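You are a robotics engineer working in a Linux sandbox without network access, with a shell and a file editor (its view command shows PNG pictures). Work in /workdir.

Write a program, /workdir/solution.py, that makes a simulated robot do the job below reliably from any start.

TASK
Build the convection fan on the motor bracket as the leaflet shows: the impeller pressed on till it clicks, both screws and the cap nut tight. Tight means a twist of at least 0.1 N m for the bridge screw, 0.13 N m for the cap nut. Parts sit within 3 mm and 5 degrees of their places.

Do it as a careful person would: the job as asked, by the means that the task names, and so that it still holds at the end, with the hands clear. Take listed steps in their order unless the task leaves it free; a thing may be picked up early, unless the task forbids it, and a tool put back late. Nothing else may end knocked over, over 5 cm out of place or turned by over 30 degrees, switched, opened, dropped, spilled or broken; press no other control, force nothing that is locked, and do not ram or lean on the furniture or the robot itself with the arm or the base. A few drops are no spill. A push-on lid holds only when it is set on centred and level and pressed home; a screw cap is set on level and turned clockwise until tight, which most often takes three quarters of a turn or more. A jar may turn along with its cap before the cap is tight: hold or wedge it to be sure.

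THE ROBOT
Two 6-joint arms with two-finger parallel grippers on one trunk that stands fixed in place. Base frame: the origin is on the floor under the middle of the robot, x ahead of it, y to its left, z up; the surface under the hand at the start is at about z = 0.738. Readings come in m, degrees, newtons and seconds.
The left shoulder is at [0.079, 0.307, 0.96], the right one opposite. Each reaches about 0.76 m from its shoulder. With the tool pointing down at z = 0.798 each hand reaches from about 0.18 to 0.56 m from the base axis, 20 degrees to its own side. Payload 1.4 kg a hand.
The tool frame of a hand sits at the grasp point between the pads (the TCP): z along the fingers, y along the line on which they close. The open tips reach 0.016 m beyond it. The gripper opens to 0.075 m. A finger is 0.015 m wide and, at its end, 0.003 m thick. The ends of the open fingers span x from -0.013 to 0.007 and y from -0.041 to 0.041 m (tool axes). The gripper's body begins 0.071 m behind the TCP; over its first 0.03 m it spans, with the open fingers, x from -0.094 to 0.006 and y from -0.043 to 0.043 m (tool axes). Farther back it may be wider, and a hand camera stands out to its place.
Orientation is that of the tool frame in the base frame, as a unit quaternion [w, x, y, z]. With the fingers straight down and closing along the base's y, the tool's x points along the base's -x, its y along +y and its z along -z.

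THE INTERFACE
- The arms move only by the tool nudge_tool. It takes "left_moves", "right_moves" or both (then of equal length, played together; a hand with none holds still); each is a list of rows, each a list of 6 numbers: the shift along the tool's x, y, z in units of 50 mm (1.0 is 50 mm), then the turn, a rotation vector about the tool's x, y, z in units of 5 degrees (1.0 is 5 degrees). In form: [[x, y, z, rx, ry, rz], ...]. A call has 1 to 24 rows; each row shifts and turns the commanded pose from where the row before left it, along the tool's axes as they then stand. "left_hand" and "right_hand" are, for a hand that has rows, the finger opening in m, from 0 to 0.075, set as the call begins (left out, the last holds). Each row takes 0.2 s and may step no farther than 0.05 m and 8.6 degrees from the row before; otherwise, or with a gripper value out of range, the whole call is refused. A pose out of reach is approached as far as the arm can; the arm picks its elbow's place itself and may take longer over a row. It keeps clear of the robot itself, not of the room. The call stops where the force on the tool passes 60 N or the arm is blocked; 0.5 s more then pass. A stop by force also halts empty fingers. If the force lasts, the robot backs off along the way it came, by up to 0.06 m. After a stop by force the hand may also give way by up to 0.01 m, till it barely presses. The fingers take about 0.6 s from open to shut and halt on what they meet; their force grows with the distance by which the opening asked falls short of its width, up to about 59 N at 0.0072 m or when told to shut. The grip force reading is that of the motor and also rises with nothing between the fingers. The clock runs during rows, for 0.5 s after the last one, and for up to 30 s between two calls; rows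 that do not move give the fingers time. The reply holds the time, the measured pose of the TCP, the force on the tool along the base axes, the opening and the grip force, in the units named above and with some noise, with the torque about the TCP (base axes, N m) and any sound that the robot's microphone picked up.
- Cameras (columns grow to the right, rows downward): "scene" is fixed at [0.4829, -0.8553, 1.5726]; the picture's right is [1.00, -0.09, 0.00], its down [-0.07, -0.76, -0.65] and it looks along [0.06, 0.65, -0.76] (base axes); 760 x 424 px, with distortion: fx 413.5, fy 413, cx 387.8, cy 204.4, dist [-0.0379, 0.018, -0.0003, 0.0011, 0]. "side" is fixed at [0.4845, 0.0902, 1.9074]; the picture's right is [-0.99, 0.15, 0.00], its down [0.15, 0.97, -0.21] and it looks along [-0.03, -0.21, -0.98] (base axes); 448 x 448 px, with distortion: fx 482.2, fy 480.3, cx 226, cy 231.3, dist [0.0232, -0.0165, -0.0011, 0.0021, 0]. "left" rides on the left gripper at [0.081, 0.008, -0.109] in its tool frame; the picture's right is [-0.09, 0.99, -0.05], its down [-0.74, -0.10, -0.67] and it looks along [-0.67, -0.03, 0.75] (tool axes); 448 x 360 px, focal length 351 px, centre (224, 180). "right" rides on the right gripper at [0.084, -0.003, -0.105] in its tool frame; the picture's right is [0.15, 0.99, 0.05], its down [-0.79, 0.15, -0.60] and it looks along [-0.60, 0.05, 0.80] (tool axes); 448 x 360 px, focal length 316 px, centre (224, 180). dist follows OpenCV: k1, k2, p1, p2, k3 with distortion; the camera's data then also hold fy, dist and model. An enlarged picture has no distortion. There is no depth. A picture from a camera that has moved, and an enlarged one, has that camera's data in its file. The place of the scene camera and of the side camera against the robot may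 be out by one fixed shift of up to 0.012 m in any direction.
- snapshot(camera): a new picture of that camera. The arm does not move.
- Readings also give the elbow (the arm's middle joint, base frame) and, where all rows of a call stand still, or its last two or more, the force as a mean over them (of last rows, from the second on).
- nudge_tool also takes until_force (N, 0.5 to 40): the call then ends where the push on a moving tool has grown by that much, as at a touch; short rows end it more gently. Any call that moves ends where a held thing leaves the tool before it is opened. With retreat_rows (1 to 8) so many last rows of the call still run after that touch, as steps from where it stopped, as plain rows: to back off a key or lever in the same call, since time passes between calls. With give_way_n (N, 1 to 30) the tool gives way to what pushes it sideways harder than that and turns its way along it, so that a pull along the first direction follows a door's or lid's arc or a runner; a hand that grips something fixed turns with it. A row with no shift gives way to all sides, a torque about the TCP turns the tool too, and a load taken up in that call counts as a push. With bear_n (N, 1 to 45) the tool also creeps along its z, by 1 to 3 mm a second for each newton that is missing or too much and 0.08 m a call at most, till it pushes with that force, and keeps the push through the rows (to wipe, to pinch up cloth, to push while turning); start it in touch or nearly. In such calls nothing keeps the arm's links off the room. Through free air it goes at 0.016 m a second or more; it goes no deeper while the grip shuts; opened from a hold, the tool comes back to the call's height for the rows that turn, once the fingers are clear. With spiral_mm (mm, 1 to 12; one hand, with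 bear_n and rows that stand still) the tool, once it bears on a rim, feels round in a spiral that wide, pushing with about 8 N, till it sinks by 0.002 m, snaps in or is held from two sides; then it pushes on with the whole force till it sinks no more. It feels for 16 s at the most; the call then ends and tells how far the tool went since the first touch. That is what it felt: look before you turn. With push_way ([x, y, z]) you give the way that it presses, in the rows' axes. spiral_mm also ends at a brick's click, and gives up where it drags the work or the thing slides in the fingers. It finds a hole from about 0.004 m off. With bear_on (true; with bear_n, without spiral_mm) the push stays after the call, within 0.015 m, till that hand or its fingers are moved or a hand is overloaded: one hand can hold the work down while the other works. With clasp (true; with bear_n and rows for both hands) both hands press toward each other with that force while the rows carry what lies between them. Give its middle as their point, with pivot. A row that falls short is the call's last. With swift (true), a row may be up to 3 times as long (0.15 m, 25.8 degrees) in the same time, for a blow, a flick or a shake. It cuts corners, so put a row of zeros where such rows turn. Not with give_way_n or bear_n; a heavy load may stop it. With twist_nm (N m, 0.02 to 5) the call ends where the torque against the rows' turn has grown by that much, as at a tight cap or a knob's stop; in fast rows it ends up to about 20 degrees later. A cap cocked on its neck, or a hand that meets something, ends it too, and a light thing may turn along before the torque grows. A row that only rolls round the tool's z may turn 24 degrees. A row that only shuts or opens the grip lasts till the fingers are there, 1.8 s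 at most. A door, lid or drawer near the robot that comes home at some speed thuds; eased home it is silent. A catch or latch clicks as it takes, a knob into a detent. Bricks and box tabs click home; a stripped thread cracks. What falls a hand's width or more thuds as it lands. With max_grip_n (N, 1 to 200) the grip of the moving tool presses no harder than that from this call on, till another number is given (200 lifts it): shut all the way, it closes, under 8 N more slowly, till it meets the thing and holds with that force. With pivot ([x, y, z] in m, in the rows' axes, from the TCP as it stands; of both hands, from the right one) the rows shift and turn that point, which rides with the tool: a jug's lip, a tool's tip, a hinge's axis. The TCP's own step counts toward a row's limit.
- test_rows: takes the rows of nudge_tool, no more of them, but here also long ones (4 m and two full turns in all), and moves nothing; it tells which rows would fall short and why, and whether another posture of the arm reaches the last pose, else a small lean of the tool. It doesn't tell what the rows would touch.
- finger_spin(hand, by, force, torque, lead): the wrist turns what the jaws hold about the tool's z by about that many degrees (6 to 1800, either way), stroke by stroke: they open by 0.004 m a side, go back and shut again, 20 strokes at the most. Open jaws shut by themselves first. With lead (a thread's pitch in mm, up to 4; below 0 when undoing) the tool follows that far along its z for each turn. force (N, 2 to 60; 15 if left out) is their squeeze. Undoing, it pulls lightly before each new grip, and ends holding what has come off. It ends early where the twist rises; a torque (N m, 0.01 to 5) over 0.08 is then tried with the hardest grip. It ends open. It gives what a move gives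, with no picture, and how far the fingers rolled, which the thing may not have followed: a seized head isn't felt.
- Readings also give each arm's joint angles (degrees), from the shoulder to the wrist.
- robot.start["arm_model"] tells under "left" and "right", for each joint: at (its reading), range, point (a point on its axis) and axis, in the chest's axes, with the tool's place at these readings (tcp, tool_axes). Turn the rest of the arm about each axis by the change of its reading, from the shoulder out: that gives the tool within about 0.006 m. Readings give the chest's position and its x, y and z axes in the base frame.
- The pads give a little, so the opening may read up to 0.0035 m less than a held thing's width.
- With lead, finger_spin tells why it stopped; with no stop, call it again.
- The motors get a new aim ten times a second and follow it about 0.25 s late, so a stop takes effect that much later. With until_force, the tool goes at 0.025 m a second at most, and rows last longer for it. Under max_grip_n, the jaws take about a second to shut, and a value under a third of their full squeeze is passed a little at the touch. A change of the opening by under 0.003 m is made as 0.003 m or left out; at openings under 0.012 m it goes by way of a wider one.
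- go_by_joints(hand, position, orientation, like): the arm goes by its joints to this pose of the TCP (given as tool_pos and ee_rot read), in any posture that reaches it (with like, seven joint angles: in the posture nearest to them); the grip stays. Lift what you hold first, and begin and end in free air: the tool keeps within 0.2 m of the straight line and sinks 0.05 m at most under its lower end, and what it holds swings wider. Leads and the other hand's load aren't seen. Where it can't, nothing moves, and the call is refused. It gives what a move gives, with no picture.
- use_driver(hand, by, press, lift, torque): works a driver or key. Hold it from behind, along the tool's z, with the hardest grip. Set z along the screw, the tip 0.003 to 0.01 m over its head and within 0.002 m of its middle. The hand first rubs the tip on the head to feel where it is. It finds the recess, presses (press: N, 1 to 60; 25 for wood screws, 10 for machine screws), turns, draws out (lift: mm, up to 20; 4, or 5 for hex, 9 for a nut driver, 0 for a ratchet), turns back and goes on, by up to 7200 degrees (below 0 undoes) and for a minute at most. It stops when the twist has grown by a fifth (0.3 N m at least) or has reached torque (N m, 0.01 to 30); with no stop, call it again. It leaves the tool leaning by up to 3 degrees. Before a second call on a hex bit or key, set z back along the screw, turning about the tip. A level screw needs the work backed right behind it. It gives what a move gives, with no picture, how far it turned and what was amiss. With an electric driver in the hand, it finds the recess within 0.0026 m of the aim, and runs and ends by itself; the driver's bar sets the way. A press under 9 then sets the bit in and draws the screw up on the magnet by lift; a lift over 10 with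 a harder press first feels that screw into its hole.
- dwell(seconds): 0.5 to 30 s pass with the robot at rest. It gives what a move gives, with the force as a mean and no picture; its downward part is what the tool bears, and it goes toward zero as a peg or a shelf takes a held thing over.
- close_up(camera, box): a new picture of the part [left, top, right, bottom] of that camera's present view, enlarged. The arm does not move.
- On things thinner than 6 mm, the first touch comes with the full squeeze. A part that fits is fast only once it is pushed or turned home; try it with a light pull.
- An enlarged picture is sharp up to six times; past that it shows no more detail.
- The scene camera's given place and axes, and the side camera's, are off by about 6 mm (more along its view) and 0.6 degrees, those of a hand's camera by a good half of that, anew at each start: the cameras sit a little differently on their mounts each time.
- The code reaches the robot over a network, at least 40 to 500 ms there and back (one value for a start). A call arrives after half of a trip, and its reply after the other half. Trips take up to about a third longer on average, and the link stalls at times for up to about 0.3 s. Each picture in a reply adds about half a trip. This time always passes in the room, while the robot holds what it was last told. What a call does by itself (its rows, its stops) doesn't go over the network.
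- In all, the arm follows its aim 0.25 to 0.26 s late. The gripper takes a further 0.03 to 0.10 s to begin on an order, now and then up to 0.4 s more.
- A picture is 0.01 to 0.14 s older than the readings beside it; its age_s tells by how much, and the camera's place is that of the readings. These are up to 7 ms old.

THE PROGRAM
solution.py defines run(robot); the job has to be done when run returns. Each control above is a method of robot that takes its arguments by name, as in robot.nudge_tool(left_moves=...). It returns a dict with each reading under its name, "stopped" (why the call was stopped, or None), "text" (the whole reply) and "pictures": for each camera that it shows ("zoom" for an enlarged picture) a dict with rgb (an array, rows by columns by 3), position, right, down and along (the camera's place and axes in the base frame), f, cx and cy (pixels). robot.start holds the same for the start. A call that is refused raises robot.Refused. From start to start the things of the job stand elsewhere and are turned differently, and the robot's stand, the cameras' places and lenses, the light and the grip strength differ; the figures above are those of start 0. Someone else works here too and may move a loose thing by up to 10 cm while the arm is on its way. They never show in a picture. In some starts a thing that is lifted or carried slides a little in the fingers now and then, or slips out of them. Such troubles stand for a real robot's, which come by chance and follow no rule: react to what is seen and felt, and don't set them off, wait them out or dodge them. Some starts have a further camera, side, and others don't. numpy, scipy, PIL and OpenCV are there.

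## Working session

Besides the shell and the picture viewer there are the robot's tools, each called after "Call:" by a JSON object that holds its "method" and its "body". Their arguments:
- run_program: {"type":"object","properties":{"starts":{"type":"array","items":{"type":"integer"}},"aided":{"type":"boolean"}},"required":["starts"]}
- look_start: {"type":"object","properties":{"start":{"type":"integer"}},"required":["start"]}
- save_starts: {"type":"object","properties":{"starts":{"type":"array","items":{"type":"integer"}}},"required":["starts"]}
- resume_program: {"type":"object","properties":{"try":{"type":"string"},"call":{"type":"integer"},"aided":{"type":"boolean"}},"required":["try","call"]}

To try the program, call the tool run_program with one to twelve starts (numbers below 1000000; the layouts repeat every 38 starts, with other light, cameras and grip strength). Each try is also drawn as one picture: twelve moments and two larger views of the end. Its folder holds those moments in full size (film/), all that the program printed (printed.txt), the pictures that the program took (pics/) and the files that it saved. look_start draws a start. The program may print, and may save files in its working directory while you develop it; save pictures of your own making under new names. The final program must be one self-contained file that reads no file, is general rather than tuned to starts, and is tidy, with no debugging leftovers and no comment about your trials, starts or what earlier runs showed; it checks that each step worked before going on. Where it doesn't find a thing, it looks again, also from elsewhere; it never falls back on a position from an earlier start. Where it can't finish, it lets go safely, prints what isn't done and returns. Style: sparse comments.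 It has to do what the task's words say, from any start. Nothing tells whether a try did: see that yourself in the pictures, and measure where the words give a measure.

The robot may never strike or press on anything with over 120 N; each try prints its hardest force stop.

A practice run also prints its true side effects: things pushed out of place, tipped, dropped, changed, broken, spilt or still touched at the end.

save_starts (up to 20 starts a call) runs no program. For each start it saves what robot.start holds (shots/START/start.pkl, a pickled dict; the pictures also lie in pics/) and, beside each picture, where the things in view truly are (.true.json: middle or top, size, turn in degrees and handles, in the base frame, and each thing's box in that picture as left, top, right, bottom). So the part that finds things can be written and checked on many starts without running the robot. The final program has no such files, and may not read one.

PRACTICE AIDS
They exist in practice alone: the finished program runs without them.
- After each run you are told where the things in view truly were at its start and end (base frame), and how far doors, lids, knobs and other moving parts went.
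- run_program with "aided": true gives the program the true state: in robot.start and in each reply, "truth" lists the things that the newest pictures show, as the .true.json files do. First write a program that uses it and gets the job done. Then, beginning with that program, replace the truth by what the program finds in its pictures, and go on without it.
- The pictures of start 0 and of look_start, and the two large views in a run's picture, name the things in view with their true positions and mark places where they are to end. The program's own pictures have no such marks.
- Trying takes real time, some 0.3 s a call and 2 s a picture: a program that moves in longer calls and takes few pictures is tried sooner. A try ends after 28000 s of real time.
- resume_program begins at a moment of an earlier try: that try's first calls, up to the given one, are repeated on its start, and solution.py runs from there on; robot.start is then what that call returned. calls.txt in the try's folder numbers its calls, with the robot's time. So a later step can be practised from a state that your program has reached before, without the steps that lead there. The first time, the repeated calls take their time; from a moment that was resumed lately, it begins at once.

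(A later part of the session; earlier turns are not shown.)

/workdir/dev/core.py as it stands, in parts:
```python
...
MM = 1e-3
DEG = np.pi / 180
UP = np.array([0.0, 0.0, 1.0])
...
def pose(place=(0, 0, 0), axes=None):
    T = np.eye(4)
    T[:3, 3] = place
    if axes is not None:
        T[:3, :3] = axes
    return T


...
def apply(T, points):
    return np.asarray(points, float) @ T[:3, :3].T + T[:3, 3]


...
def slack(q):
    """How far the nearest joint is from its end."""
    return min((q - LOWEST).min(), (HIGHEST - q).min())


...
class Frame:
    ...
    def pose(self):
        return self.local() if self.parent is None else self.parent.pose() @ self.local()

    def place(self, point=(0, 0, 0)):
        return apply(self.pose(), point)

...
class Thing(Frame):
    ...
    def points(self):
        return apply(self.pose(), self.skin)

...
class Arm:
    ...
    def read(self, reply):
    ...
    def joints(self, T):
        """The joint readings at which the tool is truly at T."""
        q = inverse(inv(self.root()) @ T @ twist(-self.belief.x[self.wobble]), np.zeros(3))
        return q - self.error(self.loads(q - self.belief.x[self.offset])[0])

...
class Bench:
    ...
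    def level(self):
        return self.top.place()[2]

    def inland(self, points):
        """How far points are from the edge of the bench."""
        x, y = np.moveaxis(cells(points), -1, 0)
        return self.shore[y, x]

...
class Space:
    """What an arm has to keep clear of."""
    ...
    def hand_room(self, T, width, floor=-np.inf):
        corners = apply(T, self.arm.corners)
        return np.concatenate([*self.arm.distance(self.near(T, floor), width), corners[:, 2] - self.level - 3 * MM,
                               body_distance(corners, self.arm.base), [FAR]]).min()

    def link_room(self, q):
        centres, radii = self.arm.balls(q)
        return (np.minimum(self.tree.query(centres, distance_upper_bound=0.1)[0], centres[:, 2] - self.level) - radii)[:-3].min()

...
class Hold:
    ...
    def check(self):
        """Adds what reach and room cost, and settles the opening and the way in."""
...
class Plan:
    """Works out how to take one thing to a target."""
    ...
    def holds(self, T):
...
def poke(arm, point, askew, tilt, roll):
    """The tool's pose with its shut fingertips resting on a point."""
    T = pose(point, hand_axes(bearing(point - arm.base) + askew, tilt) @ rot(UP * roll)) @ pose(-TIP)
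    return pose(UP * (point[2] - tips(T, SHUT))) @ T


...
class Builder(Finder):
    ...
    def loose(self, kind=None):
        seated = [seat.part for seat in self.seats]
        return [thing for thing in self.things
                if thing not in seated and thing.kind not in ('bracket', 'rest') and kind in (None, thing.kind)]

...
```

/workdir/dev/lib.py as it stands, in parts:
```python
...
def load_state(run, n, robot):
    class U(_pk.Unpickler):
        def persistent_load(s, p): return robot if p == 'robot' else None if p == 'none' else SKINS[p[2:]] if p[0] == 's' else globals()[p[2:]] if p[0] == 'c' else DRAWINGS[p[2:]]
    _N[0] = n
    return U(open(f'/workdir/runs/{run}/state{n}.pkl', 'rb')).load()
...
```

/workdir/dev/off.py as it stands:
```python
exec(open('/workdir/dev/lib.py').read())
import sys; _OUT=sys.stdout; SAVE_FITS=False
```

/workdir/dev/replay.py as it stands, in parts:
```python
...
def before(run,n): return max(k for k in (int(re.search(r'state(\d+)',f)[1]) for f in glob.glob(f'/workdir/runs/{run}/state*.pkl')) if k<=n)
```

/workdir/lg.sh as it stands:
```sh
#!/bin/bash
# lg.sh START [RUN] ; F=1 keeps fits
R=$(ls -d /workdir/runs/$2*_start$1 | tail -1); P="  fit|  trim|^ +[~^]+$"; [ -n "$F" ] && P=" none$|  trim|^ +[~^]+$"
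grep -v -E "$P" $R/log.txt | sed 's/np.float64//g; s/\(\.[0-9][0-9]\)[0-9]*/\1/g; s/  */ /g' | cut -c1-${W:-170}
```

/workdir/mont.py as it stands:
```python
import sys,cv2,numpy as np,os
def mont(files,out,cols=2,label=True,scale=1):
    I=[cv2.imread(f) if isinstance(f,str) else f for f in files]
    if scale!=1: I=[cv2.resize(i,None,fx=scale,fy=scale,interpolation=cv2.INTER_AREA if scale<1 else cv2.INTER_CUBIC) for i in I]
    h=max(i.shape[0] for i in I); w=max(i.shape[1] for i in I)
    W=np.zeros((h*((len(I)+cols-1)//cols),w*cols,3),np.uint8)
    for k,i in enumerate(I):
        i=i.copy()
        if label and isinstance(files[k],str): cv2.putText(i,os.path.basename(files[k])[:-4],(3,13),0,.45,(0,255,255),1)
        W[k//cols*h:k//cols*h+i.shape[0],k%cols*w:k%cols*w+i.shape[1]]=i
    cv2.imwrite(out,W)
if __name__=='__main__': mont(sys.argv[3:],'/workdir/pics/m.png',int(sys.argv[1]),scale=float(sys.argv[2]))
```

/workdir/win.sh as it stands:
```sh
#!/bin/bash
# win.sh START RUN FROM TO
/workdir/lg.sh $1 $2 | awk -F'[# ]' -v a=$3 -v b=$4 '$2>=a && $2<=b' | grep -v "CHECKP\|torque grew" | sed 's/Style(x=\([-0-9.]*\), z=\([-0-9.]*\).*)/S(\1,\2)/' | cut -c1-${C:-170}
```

```bash
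cd /workdir; cat dev/replay.py; cat > /tmp/t30.py <<'EOF'
exec(open('/workdir/dev/replay.py').read())
for run,n in (('041_start24',761),('041_start28',642),('041_start31',780)):
    B=load_state(run,before(run,n),None)
    for th in B.loose('screw'):
        print(run,n,(th.place()/MM).round(),th.pose()[:3,2].round(2),'parent',getattr(th.parent,'kind',None),[ (t.kind,round(cKDTree(th.points()).query(t.points())[0].min(),3)) for t in B.things if norm(t.place()-th.place())<0.16], 'clutter',cKDTree(B.clutter).query(th.points())[0].min(), 'inland',B.inland(th.points()).min(),'level',B.level())
        P=Plan(B,th,None); H=P.holds(th.pose())
        print(len(H))
        for h in sorted(H,key=lambda h:-slack(h.arm.joints(h.tool)))[:7]:
            h.check(); print(h.arm.side,h.style,round(h.tilt/DEG),(h.arm.joints(h.tool)/DEG).round(),round(h.room/MM,1),h.cost)
EOF
python3 /tmp/t30.py
```

```text
exec(open('/workdir/dev/off.py').read())
import json,glob,os,re
os.makedirs('/tmp/rp',exist_ok=True); os.chdir('/tmp/rp'); KEEP=False
class End(Exception): pass
def picture(run,n,_c={}):
    if run not in _c:
        F=sorted((f for f in glob.glob(f'/workdir/runs/{run}/pics/*.png') if '/000_' not in f),key=lambda f:int(os.path.basename(f).split('_')[0]))
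        N=[int(l.split()[0]) for l in open(f'/workdir/runs/{run}/calls.txt') if 'close_up' in l or 'snapshot' in l]
        assert len(F)==len(N),(len(F),len(N)); _c[run]=dict(zip(N,F))
    f=_c[run][n]
    return f.split('_')[-1][:-4],dict(json.load(open(f[:-3]+'json')),rgb=cv2.imread(f)[...,::-1].copy())
class Replay:
    Refused=RuntimeError
    def __init__(s,run,last=1e9):
        s.run=run; s.last=last; s.C={c[0]:c for c in _pk.load(open(f'/workdir/runs/{run}/log.pkl','rb'))[0]}
    def __getattr__(s,name):
        if name.startswith('__'): raise AttributeError
        def call(**kw):
            _N[0]+=1; n,nm,k,r=s.C[_N[0]]
            pic=name in('snapshot','close_up')
            if n>s.last or pic!=(nm in('snapshot','close_up')): raise End(n)
            if 'truth' in r: TRUTH['now']=r['truth']
            if pic: p=picture(s.run,n)[1]; r=dict(r,pictures={'zoom':p,kw['camera']:p})
            return r
        return call
def before(run,n): return max(k for k in (int(re.search(r'state(\d+)',f)[1]) for f in glob.glob(f'/workdir/runs/{run}/state*.pkl')) if k<=n)
041_start24 761 [693. 281. 745.] [-0.27  0.93  0.24] parent None [('screw', np.float64(0.0))] clutter 0.012368359713417485 inland 0.38107914 level 0.742324776815295
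40
left Style(x=0, z=11, width=13, floor=0, cost=5, axis=None, turn=0, lean=0) 56 [  4.  62. -11. -15.  16.   6.] -43.2 inf
left Style(x=0, z=11, width=13, floor=0, cost=5, axis=None, turn=0, lean=0) 53 [  3.  63. -15.  -9.  15.   7.] -47.9 inf
left Style(x=0, z=np.float64(7.7), width=np.float64(15.4), floor=0, cost=1.5, axis=2, turn=0, lean=0) 56 [ -4.  63. -13. -14. -15. -15.] -15.9 inf
left Style(x=0, z=np.float64(7.7), width=np.float64(15.4), floor=0, cost=1.5, axis=2, turn=0, lean=0) 53 [ -3.  63. -17.  -7. -14. -16.] -12.0 inf
left Style(x=0, z=11, width=13, floor=0, cost=5, axis=None, turn=0, lean=0) 50 [  3.  63. -19.  -3.  14.   8.] -48.7 inf
left Style(x=0, z=np.float64(7.7), width=np.float64(15.4), floor=0, cost=1.5, axis=2, turn=0, lean=0) 50 [ -3.  64. -21.  -1. -13. -16.] -11.7 inf
left Style(x=0, z=11, width=13, floor=0, cost=5, axis=None, turn=0, lean=0) 45 [  3.  66. -28.   8.  13.   8.] -50.9 inf
041_start28 642 [758. 225. 731.] [0.41 0.88 0.24] parent None [('screw', np.float64(0.0))] clutter 0.03832322924460477 inland 0.31738916 level 0.729027386873257
17
left Style(x=0, z=11, width=13, floor=0, cost=5, axis=None, turn=0, lean=0) 56 [ -7.  89. -64.  10.  -9.  -7.] 0.0 inf
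left Style(x=0, z=11, width=13, floor=0, cost=5, axis=None, turn=0, lean=0) 56 [  3.  93. -76.  36.  46.  42.] 0.0 inf
left Style(x=0, z=np.float64(7.7), width=np.float64(15.4), floor=0, cost=1.5, axis=2, turn=0, lean=0) 39 [ -3.  90. -76.  40.  15.  17.] 0.0 inf
left Style(x=0, z=11, width=13, floor=0, cost=5, axis=None, turn=0, lean=0) 50 [-11.  92. -76.  36. -33. -34.] 0.0 inf
left Style(x=0, z=11, width=13, floor=0, cost=5, axis=None, turn=0, lean=0) 50 [-11.  92. -76.  36. -33. -34.] 0.0 inf
left Style(x=0, z=11, width=13, floor=0, cost=5, axis=None, turn=0, lean=0) 39 [ -6.  90. -76.  39.  -6.  -9.] 0.0 inf
left Style(x=0, z=11, width=13, floor=0, cost=5, axis=None, turn=0, lean=0) 53 [-12.  92. -76.  32. -35. -33.] 0.0 inf
041_start31 780 [413. 381. 743.] [0.02 0.97 0.24] parent None [('screw', np.float64(0.0))] clutter 0.09187297982676172 inland 0.2447876 level 0.7402068682625015
184
left Style(x=0, z=np.float64(7.7), width=np.float64(15.4), floor=0, cost=1.5, axis=2, turn=0, lean=0) 8 [12. 37. 18. 27. -1. 14.] 10.0 1.530768663817011
left Style(x=0, z=11, width=13, floor=0, cost=5, axis=None, turn=0, lean=0) 8 [ 14.  38.  17.  27.  -5. -14.] -0.6 inf
left Style(x=0, z=11, width=13, floor=0, cost=5, axis=None, turn=0, lean=0) 8 [11. 37. 18. 29.  3. 43.] -0.6 inf
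left Style(x=0, z=11, width=13, floor=0, cost=5, axis=None, turn=0, lean=0) 8 [ 15.  37.  18.  29.  -8. -42.] 10.0 5.178412369178625
left Style(x=0, z=11, width=13, floor=0, cost=5, axis=None, turn=0, lean=0) 8 [ 15.  37.  18.  29.  -8. -42.] 10.0 5.178412369178625
left Style(x=0, z=11, width=13, floor=0, cost=5, axis=None, turn=0, lean=0) 16 [ 12.  33.  25.  20. -14. -44.] 10.0 5.265588328218656
left Style(x=0, z=11, width=13, floor=0, cost=5, axis=None, turn=0, lean=0) 16 [ 12.  33.  25.  20. -14. -44.] 10.0 5.265588328218656
041_start31 780 [353.  20. 820.] [ 0.  0. -1.] parent bridge [('bracket', np.float64(0.006)), ('stator', np.float64(0.021)), ('long spacer', np.float64(0.041)), ('long spacer', np.float64(0.058)), ('short spacer', np.float64(0.042)), ('short spacer', np.float64(0.01)), ('bridge', np.float64(0.001)), ('rotor', np.float64(0.02)), ('bush', np.float64(0.019)), ('screw', np.float64(0.0))] clutter 0.16266633561680002 inland 0.11345118 level 0.7402068682625015
432
left Style(x=0, z=13.8, width=11, floor=0, cost=0, axis=None, turn=0, lean=0) 32 [-38.  27.  19.  26.  26.  55.] 1.2 inf
left Style(x=0, z=13.8, width=11, floor=0, cost=0, axis=None, turn=0, lean=0) 24 [-42.  28.  16.  26.  14.  38.] 0.0 inf
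left Style(x=0, z=13.8, width=11, floor=0, cost=0, axis=None, turn=0, lean=0) 24 [-43.  26.  19.  22.   8.  23.] 0.6 inf
right Style(x=0, z=13.8, width=11, floor=0, cost=0, axis=None, turn=0, lean=0) 32 [ 44.  29.  16.  22. -25. -52.] 1.0 inf
left Style(x=0, z=13.8, width=11, floor=0, cost=0, axis=None, turn=0, lean=0) 32 [-40.  24.  24.  16.  20.  38.] 1.8 3.4167737355976753
left Style(x=0, z=13.8, width=11, floor=0, cost=0, axis=None, turn=0, lean=0) 24 [-45.  25.  20.  20.   2.   8.] -1.4 inf
right Style(x=0, z=13.8, width=11, floor=0, cost=0, axis=None, turn=0, lean=0) 32 [ 45.  26.  21.  13. -18. -36.] 1.1 inf
```

```bash
cd /workdir; ./win.sh 31 041 560 782 | grep -v "regrip" | cut -c1-200 | tail -70
```

```text
#673 steady [-69.58 -40.9 9.02] [-0.1, 0.1, 7.1] [([366, -8, 772], 72.0, 0)]
#673 TIGHTEN left -51.40 -155.40
#683 stroke True 96 5.55 [10.45 6.18 1.63] 9.3 0.28 T(-26,-0,51 y-153 t0) 143.0 [([397, -33, 772], -21.0, 0)]
#688 TROUBLE the fingers find nothing to turn []
#717 shifted bracket False
#717 STEADY left ((-0.06), -0.04) [45.84 40. 90. ] 0.73 [-70.96 43.95 16.39 8.5 -36.28 32.85]
#724 steady [-68.84 -45.81 10.83] [-0.1, 0.3, 5.1] [([399, -28, 772], -24.0, 0)]
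#724 TIGHTEN right 140.95 108.95
#734 unseen T(-26,0,51 y-127 t0)
#734 TROUBLE the screw is not where it should be [([412, 385, 747], 136.0, 76), ([355, 10, 802], -127.0, 0)]
#748 shifted bracket False
#748 SEARCH screw [array([ 0.38, -0.02, 0.8 ])] False [([412, 385, 747], 136.0, 76), ([355, 10, 802], -127.0, 0)]
#751 cand screw [297.09 78.8 742.66] 0.97
#752 confirm left screw [299.94 76.84 743.43] 0.18 0.92 254 0.92 0.02 True
#752 confirm left screw [302.5 70.82 757.2 ] 0.13 1.00 175 1.00 0.00 True
#752 cand screw [300.13 -17.79 742.66] 0.97
#753 confirm left screw [302.19 -16.72 742.36] 0.20 0.85 178 0.90 0.05 True
#753 confirm left screw [301.93 -24.78 757.5 ] 0.17 0.84 139 0.92 0.04 True
#753 cand screw [318.08 82.23 742.66] 0.86
#754 confirm left screw [326.59 73.57 743.37] 0.11 1.00 208 0.94 0.00 True
#754 confirm left screw [318.07 76.76 756.03] 0.08 1.00 170 0.40 0.00 True
#756 cand screw [464.15 139.37 742.66] 1.03
#757 confirm left screw [451.6 134.07 737.8 ] 0.41 1.00 159 1.00 0.00 True
#757 confirm left screw [453.06 137.46 750.75] 0.41 1.00 156 1.00 0.00 True
#757 cand screw [311.65 70.52 742.66] 0.96
#758 confirm left screw [311.1 69.64 741.47] 0.17 0.83 187 1.00 0.00 True
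#758 confirm left screw [298.63 66.18 755.2 ] 0.22 0.74 138 0.92 0.00 True
#758 cand screw [299.51 -17.53 742.66] 0.93
#759 confirm left screw [301.27 -36.01 742.12] 0.27 0.92 246 0.98 0.00 True
#759 confirm left screw [300.68 -28.64 755.36] 0.16 0.93 166 0.92 0.00 True
#762 cand screw [300.05 65.13 742.66] 0.94
#763 confirm scene screw [306.35 59.27 739.9 ] 0.34 0.83 76 0.98 0.00 True
#763 confirm scene screw [304.03 69.49 756.61] 0.19 1.00 83 1.00 0.00 True
#763 cand screw [370.86 74.94 742.66] 0.86
#764 confirm scene screw [362.82 88.39 740.99] 0.32 1.00 121 0.42 0.00 True
#764 confirm scene screw [359.41 81.27 754.38] 0.19 1.00 81 0.00 0.00 True
#764 cand screw [321.89 83.16 742.66] 0.83
#765 confirm scene screw [321.87 87.46 741.16] 0.31 1.00 119 0.38 0.00 True
#765 confirm scene screw [316.96 79.92 752.68] 0.17 1.00 81 0.00 0.00 True
#766 cand screw [310.81 77.15 742.66] 0.98
#767 confirm side screw [302.65 65.59 753.72] 0.23 0.35 29 0.56 0.00 True
#767 cand screw [399.13 255.88 742.66] 0.9
#768 confirm side screw [395.71 263.58 744.28] 0.19 1.00 69 0.00 0.00 True
#768 confirm side screw [387.25 250.18 760.15] 0.21 1.00 76 0.00 0.00 True
#768 cand screw [407.51 232.36 742.66] 0.87
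#769 confirm side screw [398.44 232.31 740.28] 0.23 1.00 69 0.00 0.00 True
#769 confirm side screw [394.97 221.09 757.28] 0.26 1.00 78 0.21 0.00 True
#772 shifted bridge False
#773 confirm right screw [364.84 25.23 805.72] 0.39 1.00 149 0.96 0.00 0.64
#773 confirm right screw [353.7 19.2 819.84] 0.68 1.00 126 0.98 0.00 0.42
#773 FOUND screw [352.93 18.89 811.48] -1.0 bridge [([412, 385, 747], 136.0, 76), ([349, 19, 802], -131.0, 0)]
#775 PLAN screw inf
#775 halfway screw 12 inf inf
#775 TROUBLE the screw cannot be taken where it lies []
#776 PLAN screw inf
#776 halfway screw 12 inf inf
#776 TROUBLE the screw cannot be taken where it lies []
#777 PLAN screw inf
#777 halfway screw 12 inf inf
#777 TROUBLE the screw cannot be taken where it lies []
#778 PLAN screw inf
#778 halfway screw 12 inf inf
#778 TROUBLE the screw cannot be taken where it lies []
#779 PLAN screw inf
#779 halfway screw 12 inf inf
#779 TROUBLE the screw cannot be taken where it lies []
#780 PLAN screw inf
#780 halfway screw 12 inf inf
#780 TROUBLE the screw cannot be taken where it lies []
#780 GAVE UP the screw cannot be taken where it lies Traceback (most recent call last):
```

```bash
cd /workdir; ./win.sh 31 041 480 690 | cut -c1-200 | grep -v "^#[0-9]* regrip" | tail -50; ls runs/041_start24/film runs/041_start24/pics | head -30
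```

```text
#480 shifted bridge True
#485 peck screw [-2.04 1.01 -5.16] [-1.5, 0.9, 0.1] T(-26,2,59 y150 t2)
#486 slid 0.0 [-0.61 -0.77 -1.53] [4.4, 1.0, 6.1] T(-26,1,57 y150 t1)
#489 bedded [-0.29 -0.13 -0.38] T(-26,1,57 y150 t0)
#494 seated True [-25.87 0.46 55.72] [0.03 0.17] T(-26,1,57 y150 t0)
#494 STEADY left ((-0.06), -0.04) [-45.84 50. -90. ] 1.62 [-26.14 54.75 3.81 1.72 41.57 -39.02]
#500 steady [-67.84 -45.47 10.05] [0.9, -0.4, 6.0] [([348, -28, 772], 144.0, 0)]
#500 TIGHTEN right 26.91 -77.08
#511 stroke True 96 0.27 [-0.67 4.24 0.59] 9.9 0.13 T(-26,-0,56 y49 t0) -50.0 [([348, -29, 772], 144.0, 0)]
#516 stroke True 95 0.53 [-0.4 1.93 0.67] 9.9 0.29 T(-26,-1,56 y-52 t0) -51.0 [([348, -28, 772], 143.0, 0)]
#522 stroke True 95 0.8 [-0.54 4.42 0.78] 9.6 0.24 T(-26,0,56 y-152 t0) -51.0 [([348, -27, 772], 143.0, 0)]
#528 stroke True 94 1.06 [-1.04 5.2 0.58] 9.9 0.27 T(-26,0,56 y109 t0) -52.0 [([348, -27, 772], 143.0, 0)]
#535 stroke True 95 1.32 [-0.73 4.26 0.8 ] 9.9 0.29 T(-26,0,55 y8 t0) -51.0 [([348, -27, 772], 143.0, 0)]
#541 stroke True 96 1.59 [-1.07 4.93 0.65] 9.6 0.23 T(-26,0,55 y-93 t0) -52.0 [([348, -27, 772], 143.0, 0)]
#547 stroke True 95 1.85 [-0.88 4.85 0.38] 9.9 0.23 T(-26,0,55 y168 t0) -52.0 [([348, -27, 772], 143.0, 0)]
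#553 stroke True 95 2.12 [-0.79 4.72 0.33] 9.9 0.33 T(-26,-0,54 y68 t0) -51.0 [([348, -27, 772], 142.0, 0)]
#560 stroke True 95 2.38 [-1.2 4.73 0.53] 9.9 0.34 T(-26,-0,54 y-32 t0) -52.0 [([348, -27, 772], 142.0, 0)]
#566 stroke True 95 2.64 [-1.16 4.03 0.4 ] 9.9 0.27 T(-26,-0,54 y-132 t0) -53.0 [([348, -27, 772], 141.0, 0)]
#572 stroke True 95 2.9 [-1.78 4.51 0.53] 9.9 0.29 T(-26,-0,54 y128 t0) -53.0 [([348, -27, 772], 141.0, 0)]
#578 stroke True 95 3.17 [-1.9 3.97 0.62] 9.6 0.14 T(-26,1,53 y27 t0) -64.0 [([352, -24, 772], 130.0, 0)]
#585 stroke True 96 3.44 [-0.94 0.97 0.55] 9.9 0.12 T(-27,0,53 y-73 t0) -66.0 [([352, -23, 772], 129.0, 0)]
#591 stroke True 95 3.7 [-0.88 0.51 0.74] 9.6 0.18 T(-26,1,53 y-175 t0) -66.0 [([352, -23, 772], 129.0, 0)]
#597 stroke True 95 3.96 [-1.42 1.65 0.58] 9.9 0.18 T(-26,0,53 y85 t0) -66.0 [([352, -23, 772], 129.0, 0)]
#603 stroke True 95 4.23 [-0.85 1.46 0.6 ] 9.9 0.22 T(-26,0,52 y-16 t0) -66.0 [([352, -23, 772], 129.0, 0)]
#609 stroke True 96 4.49 [-0.89 1.14 0.45] 9.9 0.24 T(-26,-1,52 y-118 t0) -66.0 [([352, -24, 772], 129.0, 0)]
#615 stroke True 96 4.76 [-0.64 0.61 0.71] 9.9 0.12 T(-26,-1,52 y142 t0) -66.0 [([352, -24, 772], 129.0, 0)]
#621 stroke True 95 5.02 [-0.62 0.6 0.51] 9.6 0.26 T(-26,-1,51 y43 t0) -67.0 [([352, -24, 772], 129.0, 0)]
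#627 stroke True 94 5.28 [-8.29 6.48 -0.05] 9.3 0.32 T(-26,0,51 y-54 t0) -123.0 [([366, -8, 772], 73.0, 0)]
#637 REPLY nudge_tool None ['right hand out of reach, approached as far as the arm can: row 7 (row 7: the arm would meet the other arm; short by 0.00 m and 2.0 degrees)']
#638 REFUSED it found no way there; nothing moved
#640 TROUBLE the right arm was stopped: out of reach []
#641 REFUSED it found no way there; nothing moved
#668 shifted bracket False
#668 STEADY right ((-0.06), -0.04) [45.84 50. 90. ] 1.09 [ 12.77 40.84 34.85 -13.59 -43.46 31.8 ]
#673 steady [-69.58 -40.9 9.02] [-0.1, 0.1, 7.1] [([366, -8, 772], 72.0, 0)]
#673 TIGHTEN left -51.40 -155.40
#683 stroke True 96 5.55 [10.45 6.18 1.63] 9.3 0.28 T(-26,-0,51 y-153 t0) 143.0 [([397, -33, 772], -21.0, 0)]
#688 TROUBLE the fingers find nothing to turn []
runs/041_start24/film:
00_0s.png
01_36s.png
02_96s.png
03_140s.png
04_214s.png
05_335s.png
06_512s.png
07_711s.png
08_876s.png
09_1030s.png
10_1271s.png
11_1396s.png

runs/041_start24/pics:
000_left.json
000_left.png
000_right.json
000_right.png
000_scene.json
000_scene.png
000_side.json
000_side.png
006_zoom.json
006_zoom.png
007_zoom.json
007_zoom.png
008_zoom.json
008_zoom.png
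009_zoom.json
```

```bash
cd /workdir; python3 mont.py 2 1.0 runs/041_start24/pics/000_scene.png runs/041_start24/pics/000_side.png runs/041_start28/pics/000_scene.png runs/041_start28/pics/000_side.png
```

```text
(no output)
```

View /workdir/pics/m.png

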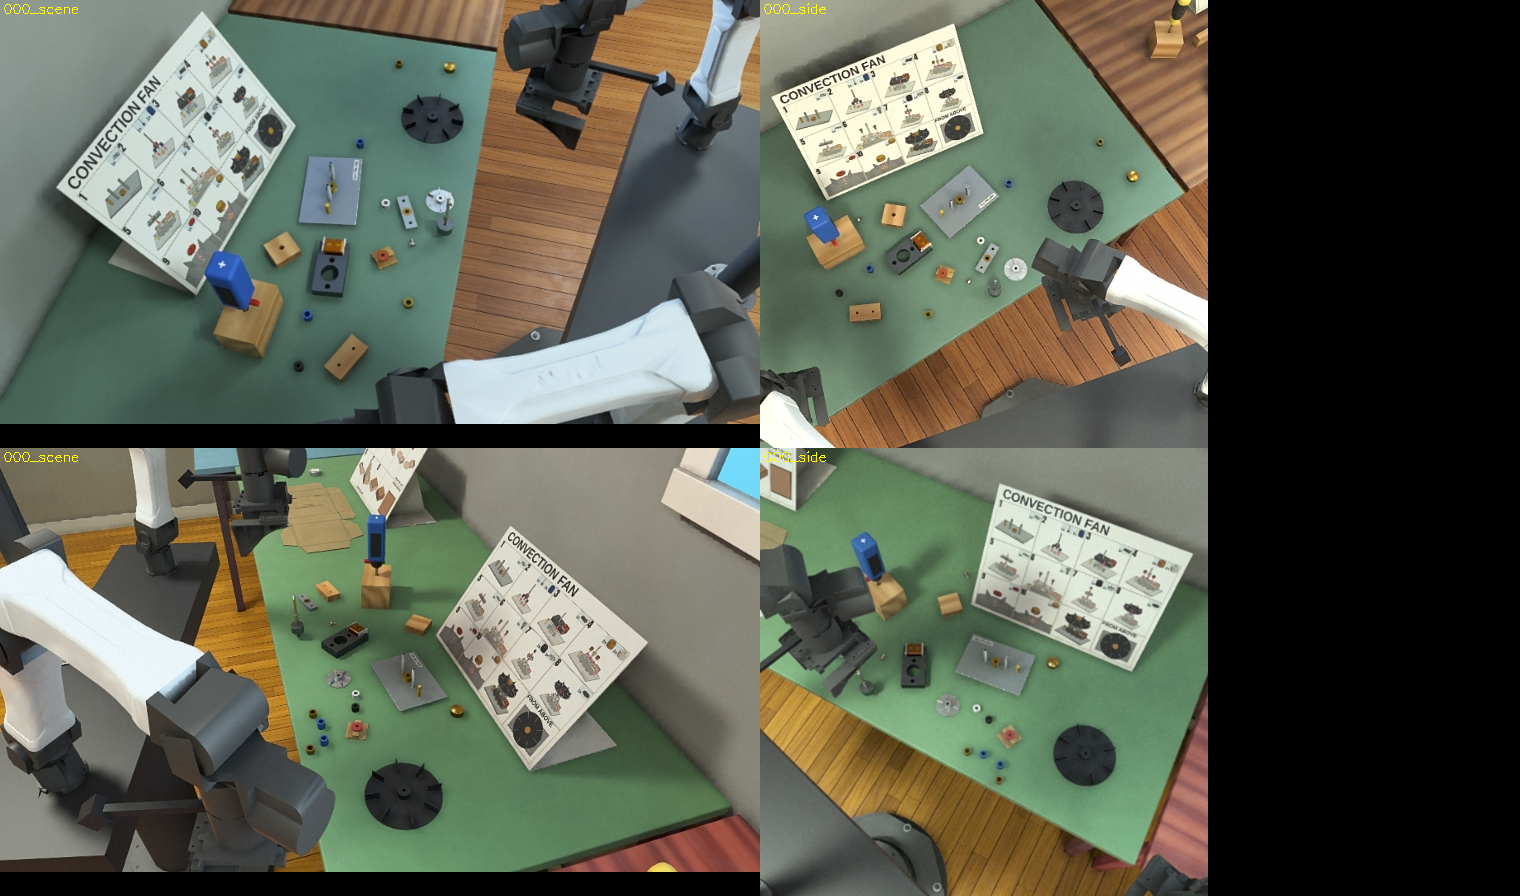

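```bash
cd /workdir; cat dev/map.py; cat /tmp/t10.py; python3 dev/map.py 041_start24 761; cp pics/m.png pics/m24.png; python3 dev/map.py 041_start28 642; cp pics/m.png pics/m28.png; python3 mont.py 2 0.8 pics/m24.png pics/m28.png
```

```text
exec(open('/workdir/dev/replay.py').read())
import sys
def drawmap(B,f):
    im=np.full((700,1400,3),255,np.uint8)
    px=lambda p:(int((0.7-p[1])*1000),int((0.85-p[0])*1000))
    for j,i in np.argwhere((B.shore>0)&(B.shore<0.005)): cv2.circle(im,px((CORNER[0]+i*CELL,CORNER[1]+j*CELL)),1,(0,160,0),-1)
    for p in B.clutter[np.argsort(B.clutter[:,2])]:
        c=cv2.applyColorMap(np.uint8([[min((p[2]-B.level())*1000,255)]]),cv2.COLORMAP_JET)[0,0].tolist(); cv2.circle(im,px(p),2,c,-1)
    for t in B.things:
        for p in t.points(): cv2.circle(im,px(p),1,(0,0,0),-1)
        cv2.putText(im,t.kind,px(t.place()),0,0.4,(255,0,255))
    for a in B.arms: cv2.circle(im,px(a.base),50,(0,0,0),1)
    cv2.imwrite(f,im)
if __name__=='__main__':
    run=sys.argv[1]; drawmap(load_state(run,before(run,int(sys.argv[2])),None),'/workdir/pics/m.png')
exec(open('/workdir/dev/replay.py').read()); SAVE_FITS=False
import time
for run,n in (('039_start16',161),('039_start16',284),('038_start16',797)):
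    n=before(run,n); B=load_state(run,n,Replay(run,n)); t=time.time()
    try: print(B.draw(B.known('collar')[0]))
    except End: print('end')
    except Trouble as e: print('trouble',e)
    print('cpu',time.time()-t)
```

View /workdir/pics/m.png

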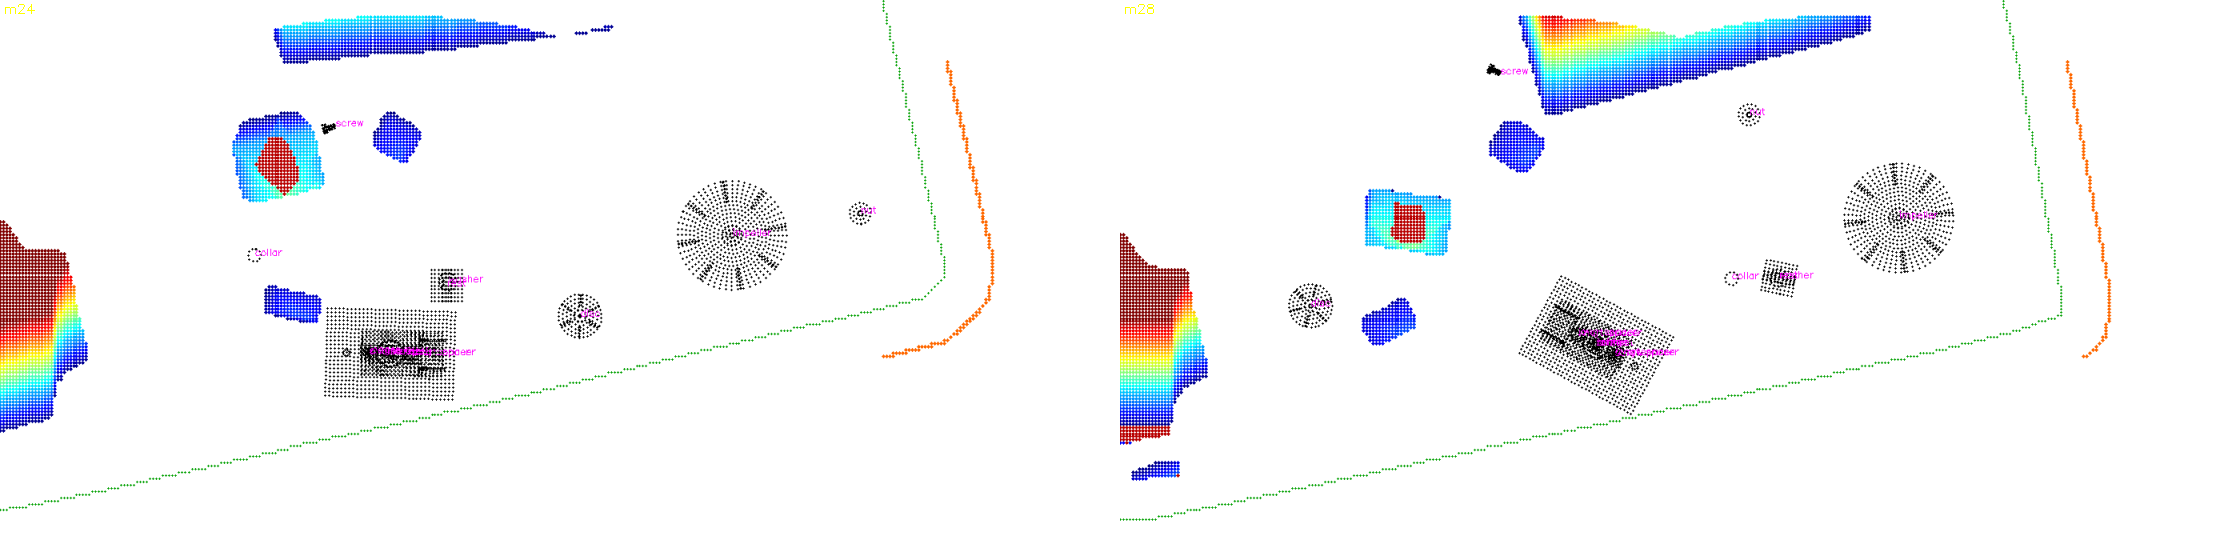

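```bash
cd /workdir; cat src/f_arm.py | sed -n 1,140p; grep -n "def hand_axes" -A8 src/a_geom.py
```

```text
# ---------------------------------------------------------------- arms

STILL = [0.0] * 6
ROW = np.repeat([0.05, 5 * DEG], 3)
WOBBLE = deviations(0.7, 0.7, 0.15, 0.15)
SAG = np.array([0, 0.4, 0.1, 1.3, 1.4, 0]) * DEG
LASH = np.array([0.13, 0.06, 0.02, 0.04, 0.1, 0.06]) * DEG
RATTLE = np.array([0.08, 0.04, 0.03, 0.04, 0.06, 0.04]) * DEG
STIFFNESS = np.array([80, 80, 80, 10, 10, 10])
FRICTION = np.array([0.42, 0, 0, 0.72, 0.72, 0.72]) * DEG
LOADED_FRICTION = np.array([0, 1.1, 1.0, 1.2, 1.2, 0]) * DEG
UNEVEN = np.array([0.06, 0.13, 0.18, 0.14, 0.08, 0.08, 0.04, 0.08, 0.1, 0.1, 0.06, 0.06]) * DEG


def camera_pose(picture):
    U, _, V = np.linalg.svd(np.array([picture['right'], picture['down'], picture['along']], float).T)
    return pose(picture['position'], U @ V)


class Drag(Belief):
    """Learns how far the command has to run ahead of each joint, against friction and the weight in the hand."""

    def __init__(self):
        super().__init__()
        self.lasting, self.local, self.weight = self.add(UNEVEN + 0.03 * DEG), self.add(UNEVEN), self.add([0])

    def lead(self, load, lever, way):
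        bias, band = (self.x[self.lasting] + self.x[self.local]).reshape(2, 6)
        return bias + way * (band + FRICTION + LOADED_FRICTION * abs(load)) + self.x[self.weight] * lever / STIFFNESS

    def carry(self, weight):
        self.fade(self.weight, 0, (0.45 * weight) ** 2)
        self.x[self.weight] = weight


class Arm:
    """Moves one arm by its joints, makes up for their friction and tells where the tool truly is."""
    busy, parked, partner = False, False, None

    def __init__(self, robot, side, belief):
        self.robot, self.side, self.belief, self.drag = robot, side, belief, Drag()
        self.mirror = 1 if side == 'right' else -1
        model = robot.start['arm_model'][side]
        self.base = np.array(model['point'][0]) * [1, 1, 0] + robot.start['chest position']
        self.q, self.play, self.held, self.hold = self.angles(model['at']), np.zeros(6), None, None
        self.offset = belief.add(np.array([0.5, 0.7, 0.6, 3, 2.5, 2.5]) * DEG)
        self.sag = belief.add(np.array([0, 0.3, 0.4, 0.5, 0.8, 0.1]) * DEG)
        self.stand = belief.add(deviations(14, 12, 0.8, 0.1))
        self.wobble, self.rattle = belief.add(WOBBLE), belief.add(RATTLE)
        trimmed = pose(self.base + [0.35, 0, -0.08], hand_axes(0))
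        self.settle(inverse(trimmed, self.base))
        belief.learn(lambda: (self.pose() - trimmed)[:3, 3], self.slots(), np.eye(3) / (2.5 * MM) ** 2)
        self.read(robot.start)
        self.aim, self.heard = forward(self.q, self.base), ''
        tool = pose(robot.start[side + '_tool_pos'], (np.array(model['tool_axes']) @ robot.start['chest axes']).T)
        lens = robot.start['pictures'][side]
        self.mount, self.field = twist(untwist(inv(tool) @ camera_pose(lens))), np.array([lens['cx'], lens['cy']]) / lens['f']
        self.camera = Frame(belief, self, self.mount, deviations(2.5, 3, 0.4, 0.4))
        eye = self.mount[:3, 3] / MM
        cube = apply(pose(eye, self.mount[:3, :3]), list(itertools.product((-12, 12), (-12, 12), (-24, 0))))
        boom = [(x, eye[1] + y, eye[2] + z) for x in (-20, eye[0]) for y in (-8, 8) for z in (-16, -3)]
        self.hulls = HAND_HULLS + [Hull(cube), Hull(boom)]
        self.corners = np.vstack([hull.corners for hull in self.hulls])

    def angles(self, j):
        return np.array([self.mirror * j[0], j[1], j[3] - 90, j[4], self.mirror * (j[5] - 90), self.mirror * j[6]]) * DEG

    def read(self, reply):
        self.reply = reply
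        q = self.angles(reply[self.side + '_joint angles'])
        T = forward(q, self.base)
        R = Rotation.from_quat(np.roll(reply[self.side + '_ee_rot'], -1)).as_matrix()
        miss = untwist(pose(reply[self.side + '_tool_pos'] - T[:3, 3], R @ T[:3, :3].T))
        weight = np.array([17, 17, 17, 1, 1, 1])
        J = jacobian(q, self.base) * weight[:, None]
        self.settle(q + solve(J.T @ J + np.eye(6), J.T @ (miss * weight)))
        self.width, self.torque = reply[self.side + '_grip_width'], reply[self.side + '_wrist_torque'][2]

    def settle(self, q):
        step, self.q = q - self.q, q
        self.play = np.clip(self.play + np.where(abs(step) > 0.1 * DEG, step / (0.1 * DEG), 0), -1, 1)
        self.load = self.loads(q)[0]
        keep = np.exp(-abs(step).max() / (40 * DEG))
        self.belief.fade(self.wobble, keep, np.diag(WOBBLE ** 2) * (1 - keep ** 2))
        self.drag.fade(self.drag.local, keep, np.diag(UNEVEN ** 2) * (1 - keep ** 2))
        self.shake(np.exp(-abs(step).max() / (3 * DEG)))

    def shake(self, keep=0.0, size=1.0):
        self.belief.fade(self.rattle, keep, np.diag((size * RATTLE) ** 2) * (1 - keep ** 2))

    def loads(self, q):
        """How heavily gravity loads each joint, and the joints' levers to the fingertips."""
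        places, axes, T = chain(q, self.base)
        arms = apply(T, [(-0.04, 0, -0.12), (0, 0, 0.012)])[:, None] - places
        hand, tips = axes[:, 0] * arms[..., 1] - axes[:, 1] * arms[..., 0]
        return -(hand + tips * self.drag.x[self.drag.weight] / 16) / 0.3, tips

    def error(self, load):
        return self.belief.x[self.offset] + self.belief.x[self.rattle] - LASH * self.play + (self.belief.x[self.sag] + SAG) * load

    def root(self):
        x = self.belief.x[self.stand]
        return pose(self.base + x[:3], rot(x[3:]))

    def pose(self, q=None):
        q = self.q + self.error(self.load) if q is None else q + self.error(self.loads(q)[0])
        return self.root() @ forward(q, np.zeros(3)) @ twist(self.belief.x[self.wobble])

    def slots(self):
        return self.offset + self.sag + self.stand + self.wobble + self.rattle

    def joints(self, T):
        """The joint readings at which the tool is truly at T."""
        q = inverse(inv(self.root()) @ T @ twist(-self.belief.x[self.wobble]), np.zeros(3))
        return q - self.error(self.loads(q - self.belief.x[self.offset])[0])

    def command(self, q, way=0, push=0):
        """The joint command under which joints that move this way arrive at q, with that push downward."""
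        load, lever = self.loads(q)
        lead = self.drag.lead(load, lever, way) - push * lever / STIFFNESS
        return np.clip(q + lead, LOWEST - 1.5 * DEG, HIGHEST + 2 * DEG)

    def rows_to(self, q):
        start, goal = self.aim, forward(q, self.base)
        x = untwist(inv(start) @ goal)
        rows, n = [], int(max(norm(x[:3]) / 0.048, norm(x[3:]) / (8.3 * DEG))) + 1
        for k in range(n):
            row = untwist(inv(self.aim) @ between(start, goal, (k + 1) / n))
            self.aim = self.aim @ twist(row)
            rows.append((row / ROW).tolist())
        return rows

    def send(self, rows, opening=None, **options):
        """Plays rows. Tells whether they ran to their end; a stop that was not asked for is trouble."""
        if opening is not None:
            options[self.side + '_hand'] = float(np.clip(opening, 0, 0.075))
        for k in range(0, len(rows), 24):
            reply = self.robot.nudge_tool(**{self.side + '_moves': rows[k:k + 24]}, **options)
            options.pop(self.side + '_hand', None)
            self.read(reply)
82:def hand_axes(heading, tilt=0.0, lean=0.0):
83-    """Fingers down, then tilted toward the heading and leant to its side."""
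84-    return rot(UP * heading) @ rot([lean, 0, 0]) @ rot([0, -tilt, 0]) @ np.diag([-1.0, 1.0, -1.0])
85-
86-
87-# ---------------------------------------------------------------- kinematics
88-
89-JOINT_AXES = np.array([[0, 0, 1], [0, 1, 0], [0, 1, 0], [0, 1, 0], [0, 0, -1], [1, 0, 0]], float)
90-LINKS = np.array([[0.02, 0, 0], [0, 0, 0.264], [0.245, 0, 0.06], [0.074, 0, 0], [0, 0, 0], [0.1663, 0, -0.044]])
```

```bash
cd /workdir; cat > /tmp/t31.py <<'EOF'
exec(open('/workdir/dev/replay.py').read())
for run,n in (('041_start24',761),('041_start28',642)):
    B=load_state(run,before(run,n),None)
    th=B.loose('screw')[0]; arm=B.arms[0] if B.arms[0].side=='left' else B.arms[1]
    S=Space(B,arm,[th]); R=[]
    for askew,tilt,roll in itertools.product(np.arange(-60,61,10),np.arange(32,81,4),np.arange(-120,121,30)):
        T=poke(arm,th.place(th.middle)+UP*4*MM,askew*DEG,tilt*DEG,roll*DEG); q=arm.joints(T)
        if slack(q)>3*DEG: R.append((round(min(S.hand_room(T,0,0),S.link_room(q))/MM,1),round(slack(q)/DEG),askew,tilt,roll,round(S.link_room(q)/MM),round((apply(T,arm.corners)[:,2].min()-B.level())/MM)))
    print(run,len(R))
    for r in sorted(R,reverse=True)[:16]: print([float(x) for x in r])
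EOF
python3 /tmp/t31.py
```

```text
041_start24 929
[10.3, 37.0, 10.0, 60.0, 90.0, 30.0, 16.0]
[9.7, 4.0, 30.0, 40.0, 60.0, 119.0, 51.0]
[9.2, 17.0, 30.0, 44.0, 60.0, 112.0, 45.0]
[9.0, 3.0, 60.0, 52.0, -30.0, 109.0, 13.0]
[7.3, 25.0, 30.0, 48.0, 60.0, 104.0, 39.0]
[7.2, 38.0, 10.0, 56.0, 90.0, 43.0, 22.0]
[7.1, 45.0, 20.0, 56.0, 60.0, 50.0, 27.0]
[6.8, 22.0, 20.0, 40.0, 60.0, 46.0, 51.0]
[6.5, 43.0, 20.0, 52.0, 60.0, 48.0, 33.0]
[6.0, 36.0, 10.0, 64.0, 90.0, 16.0, 9.0]
[6.0, 9.0, 20.0, 36.0, 60.0, 42.0, 56.0]
[5.9, 31.0, 20.0, 44.0, 60.0, 47.0, 45.0]
[5.8, 10.0, 40.0, 48.0, 30.0, 117.0, 24.0]
[5.6, 39.0, 10.0, 52.0, 90.0, 43.0, 28.0]
[5.5, 38.0, 20.0, 48.0, 60.0, 47.0, 39.0]
[5.5, 15.0, 50.0, 64.0, -60.0, 49.0, 9.0]
041_start28 367
[9.2, 15.0, -20.0, 52.0, 60.0, 9.0, 32.0]
[7.9, 15.0, -10.0, 52.0, 60.0, 30.0, 32.0]
[5.6, 23.0, -20.0, 56.0, 60.0, 6.0, 26.0]
[4.9, 23.0, -10.0, 56.0, 60.0, 28.0, 26.0]
[4.5, 29.0, 10.0, 60.0, -60.0, 4.0, 12.0]
[4.3, 7.0, 20.0, 44.0, -90.0, 20.0, 40.0]
[4.1, 24.0, 10.0, 56.0, -60.0, 4.0, 21.0]
[4.1, 15.0, 20.0, 52.0, -60.0, 25.0, 30.0]
[4.1, 10.0, 0.0, 52.0, 60.0, 48.0, 32.0]
[3.7, 15.0, 10.0, 52.0, -60.0, 4.0, 30.0]
[3.5, 16.0, -10.0, 56.0, 30.0, 16.0, 7.0]
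[2.2, 29.0, -20.0, 60.0, 60.0, 2.0, 20.0]
[1.3, 23.0, 20.0, 56.0, -60.0, 27.0, 21.0]
[0.8, 29.0, -10.0, 60.0, 60.0, 21.0, 20.0]
[0.7, 11.0, 20.0, 48.0, -90.0, 21.0, 34.0]
[0.6, 8.0, 30.0, 52.0, -60.0, 44.0, 30.0]
```

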